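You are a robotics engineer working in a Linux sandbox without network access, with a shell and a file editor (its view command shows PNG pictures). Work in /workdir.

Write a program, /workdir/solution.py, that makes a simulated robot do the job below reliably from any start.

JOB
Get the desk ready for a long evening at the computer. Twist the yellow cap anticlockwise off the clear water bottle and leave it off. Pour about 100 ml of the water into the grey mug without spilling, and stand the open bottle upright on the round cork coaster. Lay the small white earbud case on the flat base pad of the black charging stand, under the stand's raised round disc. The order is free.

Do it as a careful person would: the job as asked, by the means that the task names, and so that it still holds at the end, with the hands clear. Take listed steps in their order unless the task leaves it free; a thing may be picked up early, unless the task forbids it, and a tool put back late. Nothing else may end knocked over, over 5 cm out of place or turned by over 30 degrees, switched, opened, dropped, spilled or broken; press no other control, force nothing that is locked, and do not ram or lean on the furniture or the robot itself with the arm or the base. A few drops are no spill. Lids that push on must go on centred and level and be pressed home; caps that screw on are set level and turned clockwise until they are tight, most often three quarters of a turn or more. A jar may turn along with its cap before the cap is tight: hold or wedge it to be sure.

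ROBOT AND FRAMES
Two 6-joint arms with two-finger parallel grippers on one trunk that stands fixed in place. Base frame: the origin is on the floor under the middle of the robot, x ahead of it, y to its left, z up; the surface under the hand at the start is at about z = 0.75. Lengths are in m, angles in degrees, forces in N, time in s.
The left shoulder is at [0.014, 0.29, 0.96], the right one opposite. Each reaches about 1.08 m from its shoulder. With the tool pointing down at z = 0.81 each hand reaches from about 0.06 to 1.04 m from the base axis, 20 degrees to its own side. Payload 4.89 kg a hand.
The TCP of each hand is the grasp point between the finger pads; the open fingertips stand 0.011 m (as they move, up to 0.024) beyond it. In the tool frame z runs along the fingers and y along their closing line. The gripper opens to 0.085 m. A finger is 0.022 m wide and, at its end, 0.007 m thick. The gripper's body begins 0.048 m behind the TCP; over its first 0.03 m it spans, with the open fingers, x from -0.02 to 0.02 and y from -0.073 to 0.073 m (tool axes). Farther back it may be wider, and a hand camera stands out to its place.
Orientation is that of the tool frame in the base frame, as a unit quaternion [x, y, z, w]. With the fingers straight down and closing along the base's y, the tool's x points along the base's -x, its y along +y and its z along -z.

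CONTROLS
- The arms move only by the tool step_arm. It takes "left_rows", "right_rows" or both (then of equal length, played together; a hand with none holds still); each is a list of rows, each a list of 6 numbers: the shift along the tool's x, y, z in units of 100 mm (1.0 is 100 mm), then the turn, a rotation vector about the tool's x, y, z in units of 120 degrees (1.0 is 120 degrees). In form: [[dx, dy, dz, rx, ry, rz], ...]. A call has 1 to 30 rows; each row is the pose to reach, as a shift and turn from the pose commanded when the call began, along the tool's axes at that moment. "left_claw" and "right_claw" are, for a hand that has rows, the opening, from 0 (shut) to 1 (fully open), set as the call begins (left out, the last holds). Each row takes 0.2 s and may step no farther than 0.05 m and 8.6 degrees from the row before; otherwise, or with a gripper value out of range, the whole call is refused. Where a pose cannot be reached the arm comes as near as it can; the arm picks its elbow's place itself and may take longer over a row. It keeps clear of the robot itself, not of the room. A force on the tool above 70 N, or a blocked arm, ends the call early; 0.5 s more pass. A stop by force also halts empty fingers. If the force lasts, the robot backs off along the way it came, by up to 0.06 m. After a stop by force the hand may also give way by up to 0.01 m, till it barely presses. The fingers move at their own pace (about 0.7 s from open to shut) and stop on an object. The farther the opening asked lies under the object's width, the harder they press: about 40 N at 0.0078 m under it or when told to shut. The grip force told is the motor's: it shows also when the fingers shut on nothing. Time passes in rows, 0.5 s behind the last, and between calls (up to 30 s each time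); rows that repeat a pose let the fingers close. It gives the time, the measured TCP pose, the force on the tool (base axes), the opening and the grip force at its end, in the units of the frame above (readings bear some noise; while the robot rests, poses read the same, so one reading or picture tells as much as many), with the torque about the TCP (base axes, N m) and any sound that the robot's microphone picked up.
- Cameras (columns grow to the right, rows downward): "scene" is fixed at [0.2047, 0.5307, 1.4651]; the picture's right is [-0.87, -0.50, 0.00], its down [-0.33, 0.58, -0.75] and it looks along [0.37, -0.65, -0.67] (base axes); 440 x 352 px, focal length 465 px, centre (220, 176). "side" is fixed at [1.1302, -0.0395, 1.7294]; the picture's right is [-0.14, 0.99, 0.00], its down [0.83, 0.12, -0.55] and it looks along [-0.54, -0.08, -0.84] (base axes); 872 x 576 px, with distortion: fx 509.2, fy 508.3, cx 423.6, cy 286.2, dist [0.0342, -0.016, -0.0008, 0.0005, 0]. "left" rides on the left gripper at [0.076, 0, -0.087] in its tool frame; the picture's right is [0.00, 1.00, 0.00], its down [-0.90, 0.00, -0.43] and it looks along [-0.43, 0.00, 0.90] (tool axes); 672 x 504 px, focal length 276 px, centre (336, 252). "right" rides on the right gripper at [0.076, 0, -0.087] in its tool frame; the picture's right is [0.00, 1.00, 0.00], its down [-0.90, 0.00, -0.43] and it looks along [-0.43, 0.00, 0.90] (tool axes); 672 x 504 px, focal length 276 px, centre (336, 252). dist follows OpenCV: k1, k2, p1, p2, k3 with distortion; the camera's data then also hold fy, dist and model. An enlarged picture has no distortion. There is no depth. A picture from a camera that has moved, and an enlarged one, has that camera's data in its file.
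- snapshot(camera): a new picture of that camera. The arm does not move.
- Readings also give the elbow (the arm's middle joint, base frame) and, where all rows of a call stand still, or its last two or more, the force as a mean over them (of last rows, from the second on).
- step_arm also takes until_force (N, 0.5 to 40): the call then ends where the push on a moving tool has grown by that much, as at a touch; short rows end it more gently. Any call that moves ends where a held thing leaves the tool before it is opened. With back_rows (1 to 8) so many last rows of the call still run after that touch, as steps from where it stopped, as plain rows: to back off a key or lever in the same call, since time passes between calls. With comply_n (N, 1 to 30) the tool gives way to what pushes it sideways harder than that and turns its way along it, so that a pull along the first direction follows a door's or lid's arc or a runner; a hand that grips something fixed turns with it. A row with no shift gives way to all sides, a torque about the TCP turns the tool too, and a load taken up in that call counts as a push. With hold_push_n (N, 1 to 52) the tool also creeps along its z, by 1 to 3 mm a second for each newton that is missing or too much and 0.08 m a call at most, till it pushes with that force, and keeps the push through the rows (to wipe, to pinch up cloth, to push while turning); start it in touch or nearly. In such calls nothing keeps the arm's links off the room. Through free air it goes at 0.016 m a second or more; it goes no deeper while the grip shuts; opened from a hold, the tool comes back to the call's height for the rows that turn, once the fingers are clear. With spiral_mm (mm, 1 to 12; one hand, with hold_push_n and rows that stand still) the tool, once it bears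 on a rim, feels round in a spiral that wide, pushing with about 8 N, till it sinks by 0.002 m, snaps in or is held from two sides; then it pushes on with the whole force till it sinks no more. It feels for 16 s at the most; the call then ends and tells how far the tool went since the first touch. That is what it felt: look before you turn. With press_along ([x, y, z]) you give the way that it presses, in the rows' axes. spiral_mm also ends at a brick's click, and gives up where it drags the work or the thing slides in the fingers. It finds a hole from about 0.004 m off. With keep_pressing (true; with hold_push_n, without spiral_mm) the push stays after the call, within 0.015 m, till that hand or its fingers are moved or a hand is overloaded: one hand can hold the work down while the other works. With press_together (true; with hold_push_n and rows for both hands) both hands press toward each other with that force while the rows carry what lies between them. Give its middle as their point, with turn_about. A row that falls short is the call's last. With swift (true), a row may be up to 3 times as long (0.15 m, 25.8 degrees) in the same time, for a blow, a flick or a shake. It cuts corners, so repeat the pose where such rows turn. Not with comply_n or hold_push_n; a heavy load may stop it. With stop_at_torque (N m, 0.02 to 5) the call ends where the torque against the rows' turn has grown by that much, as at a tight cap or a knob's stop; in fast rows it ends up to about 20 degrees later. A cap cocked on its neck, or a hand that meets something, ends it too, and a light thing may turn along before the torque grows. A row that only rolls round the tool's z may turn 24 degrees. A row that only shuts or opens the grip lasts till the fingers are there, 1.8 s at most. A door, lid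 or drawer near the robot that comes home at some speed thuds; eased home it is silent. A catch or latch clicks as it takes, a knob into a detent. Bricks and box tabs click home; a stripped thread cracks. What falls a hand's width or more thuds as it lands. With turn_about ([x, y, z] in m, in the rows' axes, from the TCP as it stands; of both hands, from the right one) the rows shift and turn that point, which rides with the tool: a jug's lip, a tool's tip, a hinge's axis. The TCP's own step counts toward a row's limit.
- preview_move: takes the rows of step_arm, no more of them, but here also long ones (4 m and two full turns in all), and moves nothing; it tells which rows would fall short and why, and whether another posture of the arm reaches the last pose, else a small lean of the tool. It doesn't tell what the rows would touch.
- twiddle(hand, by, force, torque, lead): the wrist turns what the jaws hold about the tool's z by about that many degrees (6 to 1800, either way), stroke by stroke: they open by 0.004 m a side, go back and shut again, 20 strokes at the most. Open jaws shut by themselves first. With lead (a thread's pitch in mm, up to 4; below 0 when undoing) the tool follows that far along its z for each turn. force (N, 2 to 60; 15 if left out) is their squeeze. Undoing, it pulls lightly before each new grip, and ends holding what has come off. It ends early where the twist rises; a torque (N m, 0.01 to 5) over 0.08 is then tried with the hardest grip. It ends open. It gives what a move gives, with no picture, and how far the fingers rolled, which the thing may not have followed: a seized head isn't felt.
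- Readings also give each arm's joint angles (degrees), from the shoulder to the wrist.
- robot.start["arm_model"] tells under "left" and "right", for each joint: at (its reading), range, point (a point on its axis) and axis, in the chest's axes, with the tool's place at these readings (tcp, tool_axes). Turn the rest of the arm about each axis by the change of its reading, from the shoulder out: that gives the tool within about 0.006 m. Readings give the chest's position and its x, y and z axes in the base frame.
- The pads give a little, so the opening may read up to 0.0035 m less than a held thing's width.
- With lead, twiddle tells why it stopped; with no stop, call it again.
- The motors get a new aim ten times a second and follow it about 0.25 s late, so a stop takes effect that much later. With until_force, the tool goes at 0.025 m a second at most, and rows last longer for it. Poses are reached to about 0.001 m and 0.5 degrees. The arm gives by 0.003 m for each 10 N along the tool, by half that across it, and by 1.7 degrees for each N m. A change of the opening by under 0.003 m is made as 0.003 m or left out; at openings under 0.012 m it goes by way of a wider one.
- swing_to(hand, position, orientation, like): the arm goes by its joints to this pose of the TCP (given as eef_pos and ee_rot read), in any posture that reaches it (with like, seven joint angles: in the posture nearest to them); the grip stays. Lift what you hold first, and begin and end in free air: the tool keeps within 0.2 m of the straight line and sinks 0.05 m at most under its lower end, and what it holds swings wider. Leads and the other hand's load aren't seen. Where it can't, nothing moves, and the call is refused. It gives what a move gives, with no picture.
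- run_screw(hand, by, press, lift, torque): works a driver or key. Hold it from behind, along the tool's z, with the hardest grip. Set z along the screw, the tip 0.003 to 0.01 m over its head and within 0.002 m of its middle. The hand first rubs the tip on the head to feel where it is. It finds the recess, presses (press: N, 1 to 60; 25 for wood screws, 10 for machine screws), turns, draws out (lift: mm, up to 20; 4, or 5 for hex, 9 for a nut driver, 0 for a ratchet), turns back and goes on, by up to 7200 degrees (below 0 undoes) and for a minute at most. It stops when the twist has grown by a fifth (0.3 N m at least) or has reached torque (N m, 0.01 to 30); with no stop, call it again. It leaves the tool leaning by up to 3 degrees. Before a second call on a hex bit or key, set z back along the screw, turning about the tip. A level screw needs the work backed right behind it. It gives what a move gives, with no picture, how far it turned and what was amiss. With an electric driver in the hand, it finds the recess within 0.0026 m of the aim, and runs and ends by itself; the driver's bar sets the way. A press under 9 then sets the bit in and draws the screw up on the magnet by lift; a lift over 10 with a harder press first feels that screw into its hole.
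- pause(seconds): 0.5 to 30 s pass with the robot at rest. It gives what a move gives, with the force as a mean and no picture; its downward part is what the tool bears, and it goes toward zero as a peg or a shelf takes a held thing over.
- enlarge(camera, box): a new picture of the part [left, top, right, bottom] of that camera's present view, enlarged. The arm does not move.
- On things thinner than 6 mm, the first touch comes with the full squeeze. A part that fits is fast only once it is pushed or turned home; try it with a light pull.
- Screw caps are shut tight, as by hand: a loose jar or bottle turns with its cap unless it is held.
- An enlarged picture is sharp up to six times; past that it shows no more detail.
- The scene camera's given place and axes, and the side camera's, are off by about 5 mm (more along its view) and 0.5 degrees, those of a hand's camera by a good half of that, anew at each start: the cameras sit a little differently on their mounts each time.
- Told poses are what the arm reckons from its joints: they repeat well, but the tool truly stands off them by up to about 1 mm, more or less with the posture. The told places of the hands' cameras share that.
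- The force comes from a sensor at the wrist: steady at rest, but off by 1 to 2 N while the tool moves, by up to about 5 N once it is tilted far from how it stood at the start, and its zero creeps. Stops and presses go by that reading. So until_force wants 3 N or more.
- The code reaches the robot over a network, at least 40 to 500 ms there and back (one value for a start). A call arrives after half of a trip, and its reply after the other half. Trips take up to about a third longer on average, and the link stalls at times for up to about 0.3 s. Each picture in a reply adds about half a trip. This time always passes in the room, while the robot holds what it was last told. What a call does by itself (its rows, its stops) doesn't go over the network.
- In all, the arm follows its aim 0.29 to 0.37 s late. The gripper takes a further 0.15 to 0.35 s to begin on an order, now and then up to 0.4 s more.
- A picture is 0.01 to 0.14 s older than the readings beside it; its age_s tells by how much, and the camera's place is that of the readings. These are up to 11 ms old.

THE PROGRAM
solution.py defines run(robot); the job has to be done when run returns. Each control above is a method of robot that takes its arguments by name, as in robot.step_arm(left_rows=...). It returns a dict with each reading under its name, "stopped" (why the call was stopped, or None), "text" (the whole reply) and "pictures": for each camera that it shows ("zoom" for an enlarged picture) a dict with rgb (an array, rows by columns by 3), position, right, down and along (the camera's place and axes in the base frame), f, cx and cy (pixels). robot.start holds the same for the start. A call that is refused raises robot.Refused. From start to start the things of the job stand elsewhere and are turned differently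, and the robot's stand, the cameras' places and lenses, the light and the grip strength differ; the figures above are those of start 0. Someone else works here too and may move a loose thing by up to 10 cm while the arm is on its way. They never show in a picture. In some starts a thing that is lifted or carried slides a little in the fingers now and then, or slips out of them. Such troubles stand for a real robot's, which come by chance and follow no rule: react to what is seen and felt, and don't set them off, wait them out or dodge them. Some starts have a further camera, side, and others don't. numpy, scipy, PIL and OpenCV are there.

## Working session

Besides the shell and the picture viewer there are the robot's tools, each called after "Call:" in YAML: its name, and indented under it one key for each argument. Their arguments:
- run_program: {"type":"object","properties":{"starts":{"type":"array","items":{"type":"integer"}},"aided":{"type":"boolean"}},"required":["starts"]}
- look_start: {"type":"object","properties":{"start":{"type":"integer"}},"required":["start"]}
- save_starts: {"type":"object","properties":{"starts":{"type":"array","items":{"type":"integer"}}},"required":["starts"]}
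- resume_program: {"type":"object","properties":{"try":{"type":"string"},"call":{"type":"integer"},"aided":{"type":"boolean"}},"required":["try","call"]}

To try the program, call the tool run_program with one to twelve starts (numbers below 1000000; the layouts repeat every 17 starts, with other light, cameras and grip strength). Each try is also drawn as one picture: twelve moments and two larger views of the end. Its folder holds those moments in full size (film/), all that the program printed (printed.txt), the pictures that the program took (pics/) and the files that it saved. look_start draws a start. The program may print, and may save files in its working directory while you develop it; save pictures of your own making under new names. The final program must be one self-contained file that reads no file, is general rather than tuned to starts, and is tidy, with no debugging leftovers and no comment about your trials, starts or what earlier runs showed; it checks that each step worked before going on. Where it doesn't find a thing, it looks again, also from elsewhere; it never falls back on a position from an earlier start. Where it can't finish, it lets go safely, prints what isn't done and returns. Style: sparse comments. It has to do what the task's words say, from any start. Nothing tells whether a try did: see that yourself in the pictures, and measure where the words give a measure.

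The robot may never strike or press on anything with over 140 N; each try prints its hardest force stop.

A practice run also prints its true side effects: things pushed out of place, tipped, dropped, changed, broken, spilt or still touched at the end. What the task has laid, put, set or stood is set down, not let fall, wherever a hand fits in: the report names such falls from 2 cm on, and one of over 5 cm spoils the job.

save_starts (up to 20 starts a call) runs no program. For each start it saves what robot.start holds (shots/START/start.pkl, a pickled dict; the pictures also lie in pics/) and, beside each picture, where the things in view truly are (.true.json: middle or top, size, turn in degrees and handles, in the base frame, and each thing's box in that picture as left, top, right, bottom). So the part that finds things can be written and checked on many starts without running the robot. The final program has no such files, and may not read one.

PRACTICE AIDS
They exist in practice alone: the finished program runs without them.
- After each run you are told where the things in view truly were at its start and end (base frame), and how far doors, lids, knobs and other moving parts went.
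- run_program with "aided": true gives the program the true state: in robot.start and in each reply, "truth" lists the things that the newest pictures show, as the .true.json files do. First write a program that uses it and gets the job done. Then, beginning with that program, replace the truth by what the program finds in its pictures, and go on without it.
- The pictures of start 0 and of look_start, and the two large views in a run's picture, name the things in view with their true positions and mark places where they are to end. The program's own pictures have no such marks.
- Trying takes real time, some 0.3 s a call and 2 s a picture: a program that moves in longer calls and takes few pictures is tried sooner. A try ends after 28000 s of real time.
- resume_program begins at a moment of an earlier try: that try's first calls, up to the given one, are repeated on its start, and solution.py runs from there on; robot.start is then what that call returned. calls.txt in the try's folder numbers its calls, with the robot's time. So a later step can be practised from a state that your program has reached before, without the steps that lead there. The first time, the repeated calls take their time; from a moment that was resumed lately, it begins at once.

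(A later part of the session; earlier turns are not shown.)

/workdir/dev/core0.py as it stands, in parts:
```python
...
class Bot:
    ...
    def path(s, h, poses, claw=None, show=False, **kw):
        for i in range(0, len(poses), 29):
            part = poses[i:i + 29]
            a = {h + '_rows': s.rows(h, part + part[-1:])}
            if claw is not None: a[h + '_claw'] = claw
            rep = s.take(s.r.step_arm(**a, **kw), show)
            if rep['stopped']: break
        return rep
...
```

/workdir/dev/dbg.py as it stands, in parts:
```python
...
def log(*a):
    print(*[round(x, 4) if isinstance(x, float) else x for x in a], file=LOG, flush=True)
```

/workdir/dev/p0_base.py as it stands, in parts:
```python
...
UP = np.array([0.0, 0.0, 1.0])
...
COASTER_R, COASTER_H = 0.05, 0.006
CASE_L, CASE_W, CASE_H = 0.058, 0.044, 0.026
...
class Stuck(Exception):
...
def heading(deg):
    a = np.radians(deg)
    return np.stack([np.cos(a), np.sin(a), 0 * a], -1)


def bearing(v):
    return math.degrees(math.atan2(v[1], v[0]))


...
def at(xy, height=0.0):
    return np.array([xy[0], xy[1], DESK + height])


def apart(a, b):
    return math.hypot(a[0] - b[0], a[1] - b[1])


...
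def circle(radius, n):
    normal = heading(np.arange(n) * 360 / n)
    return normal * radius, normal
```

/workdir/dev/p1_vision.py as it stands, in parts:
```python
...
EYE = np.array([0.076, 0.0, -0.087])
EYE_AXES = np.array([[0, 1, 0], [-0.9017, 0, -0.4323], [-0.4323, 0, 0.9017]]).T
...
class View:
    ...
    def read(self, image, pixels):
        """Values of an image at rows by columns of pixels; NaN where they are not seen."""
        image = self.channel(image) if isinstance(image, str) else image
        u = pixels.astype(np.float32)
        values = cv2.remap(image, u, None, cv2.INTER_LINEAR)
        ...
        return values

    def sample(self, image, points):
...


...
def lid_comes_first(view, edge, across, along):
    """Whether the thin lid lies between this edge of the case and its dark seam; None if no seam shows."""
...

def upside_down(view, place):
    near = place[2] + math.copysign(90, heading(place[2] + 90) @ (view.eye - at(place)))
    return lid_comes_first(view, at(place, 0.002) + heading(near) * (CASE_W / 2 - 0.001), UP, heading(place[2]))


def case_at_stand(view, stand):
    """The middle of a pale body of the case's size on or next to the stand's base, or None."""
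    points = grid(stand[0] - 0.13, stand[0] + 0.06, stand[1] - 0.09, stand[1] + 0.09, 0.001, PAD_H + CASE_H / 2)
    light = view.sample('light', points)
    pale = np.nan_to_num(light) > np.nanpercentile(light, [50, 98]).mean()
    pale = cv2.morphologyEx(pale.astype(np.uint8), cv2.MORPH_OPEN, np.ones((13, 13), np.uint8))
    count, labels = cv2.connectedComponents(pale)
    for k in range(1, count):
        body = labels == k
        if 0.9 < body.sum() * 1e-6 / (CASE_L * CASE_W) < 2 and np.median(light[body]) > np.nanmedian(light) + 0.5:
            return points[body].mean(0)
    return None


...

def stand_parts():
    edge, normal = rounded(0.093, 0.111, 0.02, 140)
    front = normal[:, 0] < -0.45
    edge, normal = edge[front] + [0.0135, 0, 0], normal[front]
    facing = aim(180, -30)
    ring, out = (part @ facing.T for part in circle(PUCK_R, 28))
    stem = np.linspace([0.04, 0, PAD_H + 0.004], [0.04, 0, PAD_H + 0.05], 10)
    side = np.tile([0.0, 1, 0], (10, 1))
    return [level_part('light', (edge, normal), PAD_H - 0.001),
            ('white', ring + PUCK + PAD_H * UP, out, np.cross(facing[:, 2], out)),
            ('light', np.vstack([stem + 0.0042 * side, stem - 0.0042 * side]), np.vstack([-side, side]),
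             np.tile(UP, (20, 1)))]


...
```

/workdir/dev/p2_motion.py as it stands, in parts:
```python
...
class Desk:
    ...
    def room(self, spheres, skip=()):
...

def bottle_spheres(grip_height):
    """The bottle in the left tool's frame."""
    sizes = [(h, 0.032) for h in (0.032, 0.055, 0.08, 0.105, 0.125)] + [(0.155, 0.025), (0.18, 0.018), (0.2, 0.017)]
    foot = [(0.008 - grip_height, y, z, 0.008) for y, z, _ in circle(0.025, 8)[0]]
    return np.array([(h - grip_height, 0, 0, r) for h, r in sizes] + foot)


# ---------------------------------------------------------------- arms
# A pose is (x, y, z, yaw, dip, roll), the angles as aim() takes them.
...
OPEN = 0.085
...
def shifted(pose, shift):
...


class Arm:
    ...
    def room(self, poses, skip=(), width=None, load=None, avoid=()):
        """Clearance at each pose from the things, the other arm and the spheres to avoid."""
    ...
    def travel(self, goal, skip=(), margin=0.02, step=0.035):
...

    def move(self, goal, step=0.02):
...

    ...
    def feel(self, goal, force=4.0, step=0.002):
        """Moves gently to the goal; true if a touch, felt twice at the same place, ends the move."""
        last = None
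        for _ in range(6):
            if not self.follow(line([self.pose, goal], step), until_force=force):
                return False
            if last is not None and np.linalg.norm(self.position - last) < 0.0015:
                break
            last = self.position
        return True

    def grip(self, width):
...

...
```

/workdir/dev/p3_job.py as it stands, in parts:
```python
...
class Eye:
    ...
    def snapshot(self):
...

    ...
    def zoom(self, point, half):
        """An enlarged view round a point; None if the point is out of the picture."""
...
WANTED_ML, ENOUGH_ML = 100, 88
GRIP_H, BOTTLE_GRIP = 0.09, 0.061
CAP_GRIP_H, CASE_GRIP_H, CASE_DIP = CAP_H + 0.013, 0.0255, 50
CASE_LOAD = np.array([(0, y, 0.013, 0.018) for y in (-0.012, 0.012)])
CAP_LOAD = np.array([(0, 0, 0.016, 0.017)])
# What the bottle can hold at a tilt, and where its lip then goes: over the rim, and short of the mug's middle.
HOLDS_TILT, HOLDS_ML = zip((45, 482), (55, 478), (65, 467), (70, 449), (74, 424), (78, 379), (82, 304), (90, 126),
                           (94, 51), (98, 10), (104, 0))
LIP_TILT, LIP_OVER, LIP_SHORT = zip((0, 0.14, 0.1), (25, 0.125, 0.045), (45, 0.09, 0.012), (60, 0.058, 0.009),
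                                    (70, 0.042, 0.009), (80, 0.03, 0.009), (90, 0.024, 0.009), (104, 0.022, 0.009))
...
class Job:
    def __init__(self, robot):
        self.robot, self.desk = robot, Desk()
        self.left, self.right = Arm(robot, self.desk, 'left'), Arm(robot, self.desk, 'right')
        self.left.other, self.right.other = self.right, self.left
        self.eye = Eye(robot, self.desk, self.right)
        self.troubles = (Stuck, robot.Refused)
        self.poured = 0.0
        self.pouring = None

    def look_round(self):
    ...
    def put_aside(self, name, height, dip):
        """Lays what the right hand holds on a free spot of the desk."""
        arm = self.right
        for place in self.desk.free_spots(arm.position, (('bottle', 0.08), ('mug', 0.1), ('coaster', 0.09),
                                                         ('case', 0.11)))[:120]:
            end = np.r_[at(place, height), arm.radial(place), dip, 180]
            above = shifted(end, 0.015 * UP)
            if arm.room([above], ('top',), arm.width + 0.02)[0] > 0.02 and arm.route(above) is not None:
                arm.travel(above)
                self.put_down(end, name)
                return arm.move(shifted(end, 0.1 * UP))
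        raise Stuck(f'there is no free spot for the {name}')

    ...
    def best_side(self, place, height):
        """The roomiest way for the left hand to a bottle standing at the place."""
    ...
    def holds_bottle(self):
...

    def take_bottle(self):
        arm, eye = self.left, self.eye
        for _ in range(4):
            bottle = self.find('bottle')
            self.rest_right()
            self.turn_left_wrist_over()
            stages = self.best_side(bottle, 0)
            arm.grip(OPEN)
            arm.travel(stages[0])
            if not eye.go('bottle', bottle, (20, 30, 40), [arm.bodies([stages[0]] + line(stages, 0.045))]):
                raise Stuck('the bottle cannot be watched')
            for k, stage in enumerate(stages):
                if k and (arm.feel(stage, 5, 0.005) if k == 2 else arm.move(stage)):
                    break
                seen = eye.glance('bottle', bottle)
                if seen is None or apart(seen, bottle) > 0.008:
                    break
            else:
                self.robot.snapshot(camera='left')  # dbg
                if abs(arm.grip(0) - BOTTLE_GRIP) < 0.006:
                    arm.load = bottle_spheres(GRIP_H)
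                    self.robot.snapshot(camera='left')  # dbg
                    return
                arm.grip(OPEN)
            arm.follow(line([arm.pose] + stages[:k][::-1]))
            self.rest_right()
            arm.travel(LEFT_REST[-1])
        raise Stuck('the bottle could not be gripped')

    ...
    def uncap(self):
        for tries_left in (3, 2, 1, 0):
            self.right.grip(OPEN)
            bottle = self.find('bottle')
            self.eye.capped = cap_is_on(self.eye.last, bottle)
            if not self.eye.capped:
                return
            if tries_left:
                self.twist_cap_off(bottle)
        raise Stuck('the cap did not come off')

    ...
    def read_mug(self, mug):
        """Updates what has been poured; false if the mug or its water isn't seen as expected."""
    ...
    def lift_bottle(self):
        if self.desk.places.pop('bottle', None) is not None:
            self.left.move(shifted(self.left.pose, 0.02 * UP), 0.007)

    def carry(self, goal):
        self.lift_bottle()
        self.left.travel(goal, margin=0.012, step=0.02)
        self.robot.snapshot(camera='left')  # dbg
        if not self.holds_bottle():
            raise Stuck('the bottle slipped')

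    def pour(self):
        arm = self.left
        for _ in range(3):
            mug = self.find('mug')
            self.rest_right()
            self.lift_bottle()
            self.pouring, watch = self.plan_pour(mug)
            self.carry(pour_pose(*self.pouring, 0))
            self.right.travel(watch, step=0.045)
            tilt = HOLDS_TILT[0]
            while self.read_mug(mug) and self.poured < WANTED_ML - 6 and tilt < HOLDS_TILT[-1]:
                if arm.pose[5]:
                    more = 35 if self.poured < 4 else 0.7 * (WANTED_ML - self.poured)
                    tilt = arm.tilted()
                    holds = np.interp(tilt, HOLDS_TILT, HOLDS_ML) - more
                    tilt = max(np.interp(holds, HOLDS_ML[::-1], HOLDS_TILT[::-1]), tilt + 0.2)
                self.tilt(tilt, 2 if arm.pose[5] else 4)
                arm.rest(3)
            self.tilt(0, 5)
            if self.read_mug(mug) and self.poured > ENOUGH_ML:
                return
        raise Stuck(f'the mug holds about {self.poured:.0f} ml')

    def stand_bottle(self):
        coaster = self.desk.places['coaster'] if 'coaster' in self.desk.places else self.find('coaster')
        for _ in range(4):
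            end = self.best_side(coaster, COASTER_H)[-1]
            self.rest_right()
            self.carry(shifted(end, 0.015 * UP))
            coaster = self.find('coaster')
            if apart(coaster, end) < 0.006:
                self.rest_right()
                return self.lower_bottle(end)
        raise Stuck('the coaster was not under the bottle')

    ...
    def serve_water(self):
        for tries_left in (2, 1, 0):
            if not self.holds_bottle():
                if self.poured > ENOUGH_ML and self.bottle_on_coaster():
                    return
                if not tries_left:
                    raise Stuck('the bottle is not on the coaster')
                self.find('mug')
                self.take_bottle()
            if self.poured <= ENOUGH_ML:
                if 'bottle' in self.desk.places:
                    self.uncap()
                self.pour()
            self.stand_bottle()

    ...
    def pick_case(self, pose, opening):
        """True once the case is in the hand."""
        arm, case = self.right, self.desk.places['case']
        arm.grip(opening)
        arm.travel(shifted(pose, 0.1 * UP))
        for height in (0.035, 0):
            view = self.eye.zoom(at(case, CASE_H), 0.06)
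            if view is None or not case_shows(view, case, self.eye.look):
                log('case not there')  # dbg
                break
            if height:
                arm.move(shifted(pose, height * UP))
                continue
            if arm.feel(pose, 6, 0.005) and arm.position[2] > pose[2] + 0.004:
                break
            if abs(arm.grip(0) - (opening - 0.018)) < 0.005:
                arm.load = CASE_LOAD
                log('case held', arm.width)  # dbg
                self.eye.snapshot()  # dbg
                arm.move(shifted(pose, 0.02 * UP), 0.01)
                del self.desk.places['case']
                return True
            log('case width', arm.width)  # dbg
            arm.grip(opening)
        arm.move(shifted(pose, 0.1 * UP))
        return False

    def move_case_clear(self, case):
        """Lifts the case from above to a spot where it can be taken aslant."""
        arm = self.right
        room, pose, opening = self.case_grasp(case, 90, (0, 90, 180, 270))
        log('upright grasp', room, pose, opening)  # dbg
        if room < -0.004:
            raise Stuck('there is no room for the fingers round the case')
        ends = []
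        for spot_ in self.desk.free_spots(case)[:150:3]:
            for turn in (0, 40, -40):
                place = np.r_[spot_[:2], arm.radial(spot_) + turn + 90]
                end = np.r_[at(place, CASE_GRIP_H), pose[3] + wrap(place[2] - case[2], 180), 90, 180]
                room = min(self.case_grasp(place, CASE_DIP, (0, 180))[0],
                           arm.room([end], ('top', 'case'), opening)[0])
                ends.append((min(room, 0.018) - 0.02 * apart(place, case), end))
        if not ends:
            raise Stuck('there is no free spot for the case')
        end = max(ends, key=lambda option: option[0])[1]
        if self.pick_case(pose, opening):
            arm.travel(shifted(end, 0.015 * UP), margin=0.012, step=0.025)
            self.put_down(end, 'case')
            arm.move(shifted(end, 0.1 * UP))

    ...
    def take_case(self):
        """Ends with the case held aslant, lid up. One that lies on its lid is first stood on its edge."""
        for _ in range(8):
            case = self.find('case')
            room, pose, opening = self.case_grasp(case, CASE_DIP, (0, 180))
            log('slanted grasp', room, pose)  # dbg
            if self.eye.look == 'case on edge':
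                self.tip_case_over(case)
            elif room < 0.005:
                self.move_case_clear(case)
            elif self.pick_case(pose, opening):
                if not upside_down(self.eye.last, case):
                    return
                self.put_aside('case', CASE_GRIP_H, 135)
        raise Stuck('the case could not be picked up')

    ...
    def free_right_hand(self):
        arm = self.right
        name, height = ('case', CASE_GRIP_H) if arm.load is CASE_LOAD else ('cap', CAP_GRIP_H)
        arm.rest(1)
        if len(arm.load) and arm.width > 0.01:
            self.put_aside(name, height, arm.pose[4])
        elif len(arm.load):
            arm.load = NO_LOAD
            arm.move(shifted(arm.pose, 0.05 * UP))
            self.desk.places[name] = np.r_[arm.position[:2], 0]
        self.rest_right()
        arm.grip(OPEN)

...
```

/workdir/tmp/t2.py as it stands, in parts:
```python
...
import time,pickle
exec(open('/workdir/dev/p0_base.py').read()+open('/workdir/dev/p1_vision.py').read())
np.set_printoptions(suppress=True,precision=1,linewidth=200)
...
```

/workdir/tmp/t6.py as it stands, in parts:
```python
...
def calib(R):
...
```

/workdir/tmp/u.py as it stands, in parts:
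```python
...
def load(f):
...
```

View /workdir/tmp/a.png

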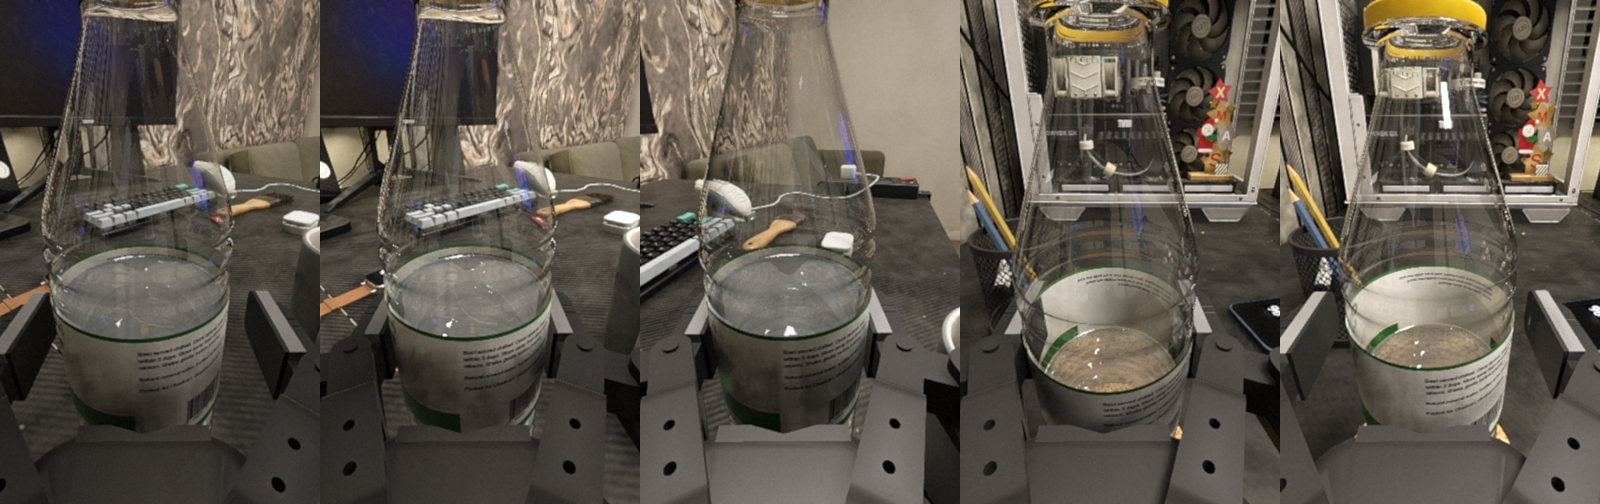

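```bash
cd /workdir; python3 - <<'E'
p='dev/p1_vision.py'; s=open(p).read()
new='''def label_edge(view, position, axes, highest):
    """How far up the left tool's x the thin green top edge of the bottle's label shows; None if unclear."""
    heights, around = np.arange(highest, -0.03, -0.0005), heading(np.linspace(-30, 30, 21)) * 0.031
    r, g, _ = cv2.split(cv2.GaussianBlur(view.rgb, (0, 0), 0.7) + 8)
    scores = []
    for slope in np.linspace(-0.4, 0.4, 17):
        wall = np.stack(np.broadcast_arrays(heights[:, None] + slope * around[:, 1], around[:, 1], -around[:, 0]), -1)
        green = np.nan_to_num(view.sample(np.log(g / r), position + wall @ axes.T))
        scores.append(np.percentile(cv2.morphologyEx(green, cv2.MORPH_TOPHAT, np.ones((9, 1), np.uint8)), 20, axis=1))
    score = np.max(scores, axis=0)
    log('label', heights[score.argmax()], score.max(), score[np.abs(heights - heights[score.argmax()]) > 0.003].max())  # dbg
    return heights[score.argmax()] if score.max() > 0.1 else None


'''
s=s.replace("def stand_parts():",new+"def stand_parts():"); open(p,'w').write(s)
E
cat > tmp/t17.py <<'E'
import sys; sys.path.insert(0,'/workdir/tmp')
import t2; out=[]; t2.log=lambda *a: out.append('%.1f(%.2f/%.2f)'%(a[1]*1000,a[2],a[3]))
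from t6 import *
for R in sorted(sum([glob.glob('/workdir/runs/'+a) for a in sys.argv[1:]],[])):
    out.clear()
    for f in sorted(glob.glob(R+'/pics/*_left.png'))[2:]:
        v=View(load(f)); tool=v.axes@EYE_AXES.T; label_edge(v,v.eye-tool@EYE,tool,0.035)
    print(R[-11:],*out,re.findall(r'stood \[.* (.*?)\] \[',open(R+'/log.txt').read()))
E
python3 tmp/t17.py '012_*' '013_*'
```

```text
012_start52 22.5(0.29/0.02) 22.5(0.30/0.01) 22.5(0.24/0.02) 22.5(0.25/0.02) ['0.0008']
012_start53 19.0(0.52/0.01) 19.0(0.47/0.01) 17.5(0.48/0.01) 18.0(0.41/0.01) ['0.0006']
012_start54 15.0(0.48/0.01) 12.0(0.52/0.01) 12.0(0.46/0.01) 13.0(0.46/0.01) ['0.0012']
012_start55 25.0(0.47/0.01) 25.0(0.41/0.01) 22.0(0.22/0.01) 23.0(0.24/0.01) ['0.0007']
012_start56 22.5(0.50/0.00) 22.5(0.48/0.00) 22.5(0.44/0.01) 21.5(0.43/0.01) ['-0.0002']
012_start57 15.5(0.37/0.01) 15.5(0.34/0.00) 15.5(0.33/0.00) 15.0(0.36/0.01) ['-0.0004']
013_start58 23.5(0.50/0.00) 23.5(0.47/0.00) 23.5(0.42/0.01) 23.5(0.46/0.01) ['-0.0007']
013_start59 19.0(0.23/0.01) 19.5(0.20/0.01) 19.0(0.15/0.01) 18.5(0.20/0.01) ['0.0009']
013_start60 18.0(0.37/0.01) 18.5(0.44/0.00) 18.5(0.39/0.00) 18.0(0.49/0.01) ['0.0001']
013_start61 23.5(0.30/0.00) 23.0(0.37/0.00) 23.0(0.33/0.00) 22.5(0.32/0.01) ['0.0005']
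013_start62 16.0(0.35/0.01) 14.0(0.37/0.01) 14.0(0.37/0.01) 14.5(0.37/0.01) ['0.0006']
013_start63 17.0(0.70/0.01) 17.0(0.67/0.01) 17.0(0.65/0.01) 18.5(0.63/0.00) ['0.0001']
013_start64 22.0(0.40/0.00) 22.5(0.34/0.00) 22.0(0.43/0.00) 22.5(0.47/0.00) ['0.0008']
013_start65 19.5(0.56/0.07) 19.5(0.60/0.06) 19.5(0.42/0.06) 19.5(0.51/0.12) ['-0.0001']
013_start66 24.0(0.30/0.01) 24.0(0.25/0.01) 2.5(0.08/0.00) 12.5(0.20/0.00) ['0.0106']
013_start67 19.5(0.22/0.01) 12.0(0.14/0.01) 11.5(0.09/0.01) 16.5(0.12/0.01) ['0.0058']
```

```bash
cd /workdir; python3 - <<'E'
p='dev/p1_vision.py'; s=open(p).read()
s=s.replace("def label_edge(view, position, axes, highest):","def label_edge(view, position, axes):").replace("np.arange(highest, -0.03, -0.0005)","np.arange(-0.03, 0.035, 0.0005)").replace("if score.max() > 0.1 else None","if score.max() > 0.05 else None")
old=s[s.index("def upside_down("):s.index("def case_at_stand")]
new='''def lid_is_down(view, foot, yaw):
    """For a case lying flat with the middle of its underside at foot; None if it doesn't show so."""
    near = yaw + math.copysign(90, heading(yaw + 90) @ (view.eye - foot))
    return lid_comes_first(view, foot + 0.002 * UP + heading(near) * (CASE_W / 2 - 0.001), UP, heading(yaw))


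'''
s=s.replace(old,new); open(p,'w').write(s)

p='dev/p2_motion.py'; s=open(p).read()
old=s[s.index("def bottle_spheres("):s.index("# ---------------------------------------------------------------- arms")]
new='''def bottle_spheres(grip_height):
    """The bottle in the left tool's frame, with room under its foot for a slide."""
    sizes = [(h, 0.032) for h in (0.032, 0.055, 0.08, 0.105, 0.125)] + [(0.155, 0.025), (0.18, 0.018), (0.2, 0.017)]
    foot = [(h - grip_height, y, z, 0.008) for y, z, _ in circle(0.025, 8)[0] for h in (-0.002, 0.008)]
    return np.array([(h - grip_height, 0, 0, r) for h, r in sizes] + foot)


'''
s=s.replace(old,new); open(p,'w').write(s)

p='dev/p3_job.py'; s=open(p).read()
def rep(a,b,n=1):
    global s
    assert s.count(a)>=1,a
    s=s.replace(a,b)
rep("zip((0, 0.14, 0.1), (25, 0.125, 0.045),","zip((0, 0.15, 0.1), (25, 0.135, 0.045),")
rep("        self.pouring = None\n","        self.pouring = self.label = None\n")
rep("""    def take_bottle(self):
        arm, eye = self.left, self.eye
""","""    def see_label(self):
        arm = self.left
        return label_edge(View(self.robot.snapshot(camera='left')['pictures']['left']), arm.position, arm.axes)

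    def slide(self):
        \"\"\"How far the bottle has moved in the fingers since it was gripped.\"\"\"
        label = self.see_label()
        slide = 0 if label is None or self.label is None else abs(self.label - label)
        self.left.load = bottle_spheres(GRIP_H + slide)
        return slide

    def take_bottle(self):
        arm, eye = self.left, self.eye
""")
rep("""            stages = self.best_side(bottle, 0)
""","""            raised = 'coaster' in self.desk.places and apart(bottle, self.desk.places['coaster']) < COASTER_R
            stages = self.best_side(bottle, COASTER_H * raised)
""")
rep("""                self.robot.snapshot(camera='left')  # dbg
                if abs(arm.grip(0) - BOTTLE_GRIP) < 0.006:
                    arm.load = bottle_spheres(GRIP_H)
                    self.robot.snapshot(camera='left')  # dbg
""","""                if abs(arm.grip(0) - BOTTLE_GRIP) < 0.006:
                    arm.load, self.label = bottle_spheres(GRIP_H), self.see_label()
""")
rep("self.left.move(shifted(self.left.pose, 0.02 * UP), 0.007)","self.left.move(shifted(self.left.pose, 0.03 * UP), 0.007)")
rep("""        self.robot.snapshot(camera='left')  # dbg
        if not self.holds_bottle():
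            raise Stuck('the bottle slipped')
""","""        if not self.holds_bottle():
            raise Stuck('the bottle slipped')

    def carry_over(self, end):
        self.carry(shifted(end, (0.025 + self.slide()) * UP))
""")
rep("""    def pour(self):
        arm = self.left
""","""    def pour(self):
        \"\"\"Pours in steps, reading the mug after each. Ends early if the bottle has to be gripped anew.\"\"\"
        arm = self.left
""")
rep("""            while self.read_mug(mug) and self.poured < WANTED_ML - 6 and tilt < HOLDS_TILT[-1]:
""","""            while self.slide() < MOST_SLIDE and self.read_mug(mug):
                if self.poured > WANTED_ML - 6 or tilt >= HOLDS_TILT[-1]:
                    break
""")
rep("""            if self.read_mug(mug) and self.poured > ENOUGH_ML:
                return
""","""            if (self.read_mug(mug) and self.poured > ENOUGH_ML) or self.slide() >= MOST_SLIDE:
                return
""")
rep("GRIP_H, BOTTLE_GRIP = 0.09, 0.061","GRIP_H, BOTTLE_GRIP, MOST_SLIDE = 0.09, 0.061, 0.008")
rep("self.carry(shifted(end, 0.015 * UP))","self.carry_over(end)")
rep("""        arm.grip(OPEN)
        self.robot.snapshot(camera='left')  # dbg
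""","""        arm.grip(OPEN)
""")
rep("""        for tries_left in (2, 1, 0):
            if not self.holds_bottle():""","""        for tries_left in (3, 2, 1, 0):
            if not self.holds_bottle():""")
rep("""                    raise Stuck('the bottle is not on the coaster')""","""                    raise Stuck('the bottle kept sliding or did not stay on the coaster')""")
rep("if not upside_down(self.eye.last, case):","if not lid_is_down(self.eye.last, at(case), case[2]):")
rep("""        self.eye.snapshot()  # dbg
        try:
""","""        foot = arm.position + 0.003 * heading(before[3]) - CASE_GRIP_H * UP
        view = self.eye.zoom(foot + CASE_H / 2 * UP, 0.05)
        if view is None or lid_is_down(view, foot, before[3] + 90) is not False:
            arm.move(shifted(before, 0.04 * UP))
            arm.load = SAGGING_LOAD
            raise Stuck('the case slid in the fingers')
        try:
""")
rep("""                self.eye.snapshot()  # dbg
""","")
rep("""CAP_LOAD = ""","""# A case that has slid may hang open from its lid.
SAGGING_LOAD = np.vstack([CASE_LOAD, CASE_LOAD + [0.016, 0, 0.019, 0]])
CAP_LOAD = """)
rep("""            above = shifted(end, 0.015 * UP)
            if arm.room([above], ('top',)""","""            above = shifted(end, 0.035 * UP)
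            if arm.room([above], ('top',)""")
rep("""('case', CASE_GRIP_H) if arm.load is CASE_LOAD else ('cap', CAP_GRIP_H)""","""('cap', CAP_GRIP_H) if arm.load is CAP_LOAD else ('case', CASE_GRIP_H)""")
rep("""            arm.travel(shifted(end, 0.015 * UP), margin=0.012, step=0.025)""","""            arm.travel(shifted(end, 0.025 * UP), margin=0.012, step=0.025)""")
rep("""        for _ in range(4):
            try:
                return step()""","""        for _ in range(6):
            try:
                return step()""")
open(p,'w').write(s)
E
grep -n "def put_aside" -A14 dev/p3_job.py
cat > tmp/t19.py <<'E'
import sys; sys.path.insert(0,'/workdir/tmp')
import t2; out=[]; t2.log=lambda *a: out.append('%.1f(%.2f)'%(a[1]*1000,a[2]))
from t6 import *
for R in sorted(sum([glob.glob('/workdir/runs/'+a) for a in sys.argv[1:]],[])):
    m,t=calib(R); out.clear()
    for f in sorted(glob.glob(R+'/pics/*_right.png')):
        j=json.load(open(f[:-4]+'.json'))
        if j['position'][2]>0.9 or j['position'][2]<0.80: continue
        p=load(f); v0=View(p); tool=v0.axes@EYE_AXES.T; tcp=v0.eye-tool@EYE
        if abs(tool[2,2]+0.766)>0.03: continue
        yaw=bearing(tool[:,2]); r=lid_is_down(View(p,m,t),tcp+0.003*heading(yaw)-0.0255*UP,yaw+90); out[-1]=f[-13:-10]+':'+out[-1]+str(r)[0]
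    print(R[-11:],*out)
E
python3 tmp/t19.py '012_*' '013_*' '016_*'
```

```text
204:    def put_aside(self, name, height, dip):
205-        """Lays what the right hand holds on a free spot of the desk."""
206-        arm = self.right
207-        for place in self.desk.free_spots(arm.position, (('bottle', 0.08), ('mug', 0.1), ('coaster', 0.09),
208-                                                         ('case', 0.11)))[:120]:
209-            end = np.r_[at(place, height), arm.radial(place), dip, 180]
210-            above = shifted(end, 0.035 * UP)
211-            if arm.room([above], ('top',), arm.width + 0.02)[0] > 0.02 and arm.route(above) is not None:
212-                arm.travel(above)
213-                self.put_down(end, name)
214-                return arm.move(shifted(end, 0.1 * UP))
215-        raise Stuck(f'there is no free spot for the {name}')
216-
217-    # The water
218-
012_start52 177:15.8(0.71)F
012_start53 146:15.3(0.67)F
012_start54 157:15.5(0.63)F
012_start55 221:15.5(0.60)F
012_start56 153:15.3(0.83)F
012_start57 146:16.0(0.69)F
013_start58 141:15.5(0.57)F
013_start59 143:16.3(0.65)F
013_start60 152:15.5(0.59)F
013_start61 150:15.3(0.70)F
013_start62 167:15.3(0.82)F
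013_start63 152:15.5(0.62)F
013_start64 138:15.5(0.56)F
013_start65 140:15.5(0.61)F
013_start66
013_start67 177:16.0(0.72)F
016_start55 066:14.3(0.80)F 093:14.0(0.75)F 119:13.8(0.79)F 144:14.3(0.64)F 169:14.3(0.70)F 194:14.3(0.72)F 218:14.0(0.82)F 242:14.3(0.66)F
016_start66 042:15.5(0.96)F 082:15.0(0.73)F 236:14.8(0.83)F 259:15.3(0.73)F 458:17.8(0.13)F 481:15.5(0.74)F 562:15.5(0.88)F 585:15.3(0.96)F
016_start67 109:16.0(0.73)F 134:15.5(0.58)F 158:15.8(0.66)F 181:16.0(0.74)F 204:15.5(0.70)F 227:16.3(0.73)F 289:8.8(0.05)N 312:16.0(0.76)F
```

```bash
cd /workdir; wc -l dev/p*.py; cat dev/build.py; cat dev/p0_base.py
```

```text
   93 dev/p0_base.py
  441 dev/p1_vision.py
  273 dev/p2_motion.py
  655 dev/p3_job.py
 1462 total
import sys,re
parts=sys.argv[2:] or ['p3_job']
final=sys.argv[1]=='final'
names=['p0_base']+([] if final else ['dbg'])+['p1_vision','p2_motion']+parts
s=''.join(open(f'/workdir/dev/{n}.py').read() for n in names)
if final: s=''.join(l for l in s.splitlines(True) if not l.rstrip().endswith('# dbg'))
open('/workdir/solution.py','w').write(s)
compile(s,'solution.py','exec'); print(len(s.splitlines()),'lines')
"""Open the water bottle, pour 100 ml into the mug, stand the bottle on the coaster
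and lay the earbud case on the charging stand.

The left hand holds the bottle. The right hand does the rest, and its camera does the looking.
"""
import math
from contextlib import suppress
from itertools import product, zip_longest

import cv2
import numpy as np
from scipy.optimize import least_squares
from scipy.spatial.distance import cdist
from scipy.spatial.transform import Rotation

DESK = 0.75
UP = np.array([0.0, 0.0, 1.0])

# Sizes of the things; heights count from their feet.
BOTTLE_R, BOTTLE_H, NECK_R, RING_H = 0.032, 0.213, 0.012, 0.2005
CAP_R, CAP_H, CAP_TOP = 0.016, 0.013, 0.216
MUG_R, MUG_H, MUG_FLOOR, MUG_BORE = 0.039, 0.095, 0.006, (0.0335, 0.0355)
COASTER_R, COASTER_H = 0.05, 0.006
CASE_L, CASE_W, CASE_H = 0.058, 0.044, 0.026
PAD_H = 0.017
# The stand's frame: origin in the middle of the pad, x towards the stem.
PUCK, PUCK_R = np.array([0.013, -0.0415, 0.0826]), 0.014
DISC, DISC_R = np.array([0.004, 0.029, 0.1133]), 0.030


class Stuck(Exception):
    pass


# ---------------------------------------------------------------- geometry

def unit(v):
    return np.asarray(v, float) / np.linalg.norm(v)


def heading(deg):
    a = np.radians(deg)
    return np.stack([np.cos(a), np.sin(a), 0 * a], -1)


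def bearing(v):
    return math.degrees(math.atan2(v[1], v[0]))


def wrap(deg, period=360):
    return (deg + period / 2) % period - period / 2


def spin(deg):
    return np.column_stack([heading(deg), heading(deg + 90), UP])


def at(xy, height=0.0):
    return np.array([xy[0], xy[1], DESK + height])


def apart(a, b):
    return math.hypot(a[0] - b[0], a[1] - b[1])


def aim(yaw, dip, roll=0.0):
    """Tool axes with the fingers along yaw, dip degrees below level; at roll 0 the camera is on top."""
    z = heading(yaw) * math.cos(math.radians(dip)) - UP * math.sin(math.radians(dip))
    y = heading(yaw - 90)
    return np.column_stack([np.cross(y, z), y, z]) @ spin(roll)


def down(yaw):
    return aim(yaw, 90, 180)


def rounded(length, width, corner, n):
    """Points and outward normals round a rectangle with round corners."""
    a = np.linspace(0, 90, 8)
    signs = ((1, 1), (-1, 1), (-1, -1), (1, -1))
    line = np.vstack([heading(a + 90 * k) * corner + [sx * (length / 2 - corner), sy * (width / 2 - corner), 0]
                      for k, (sx, sy) in enumerate(signs)])
    normal = np.vstack([heading(a + 90 * k) for k in range(4)])
    line, normal = np.vstack([line, line[:1]]), np.vstack([normal, normal[:1]])
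    s = np.r_[0, np.cumsum(np.linalg.norm(np.diff(line, axis=0), axis=1) + 1e-9)]
    t = np.linspace(0, s[-1], n, endpoint=False)
    return tuple(np.column_stack([np.interp(t, s, c) for c in part.T]) for part in (line, normal))


def circle(radius, n):
    normal = heading(np.arange(n) * 360 / n)
    return normal * radius, normal
```

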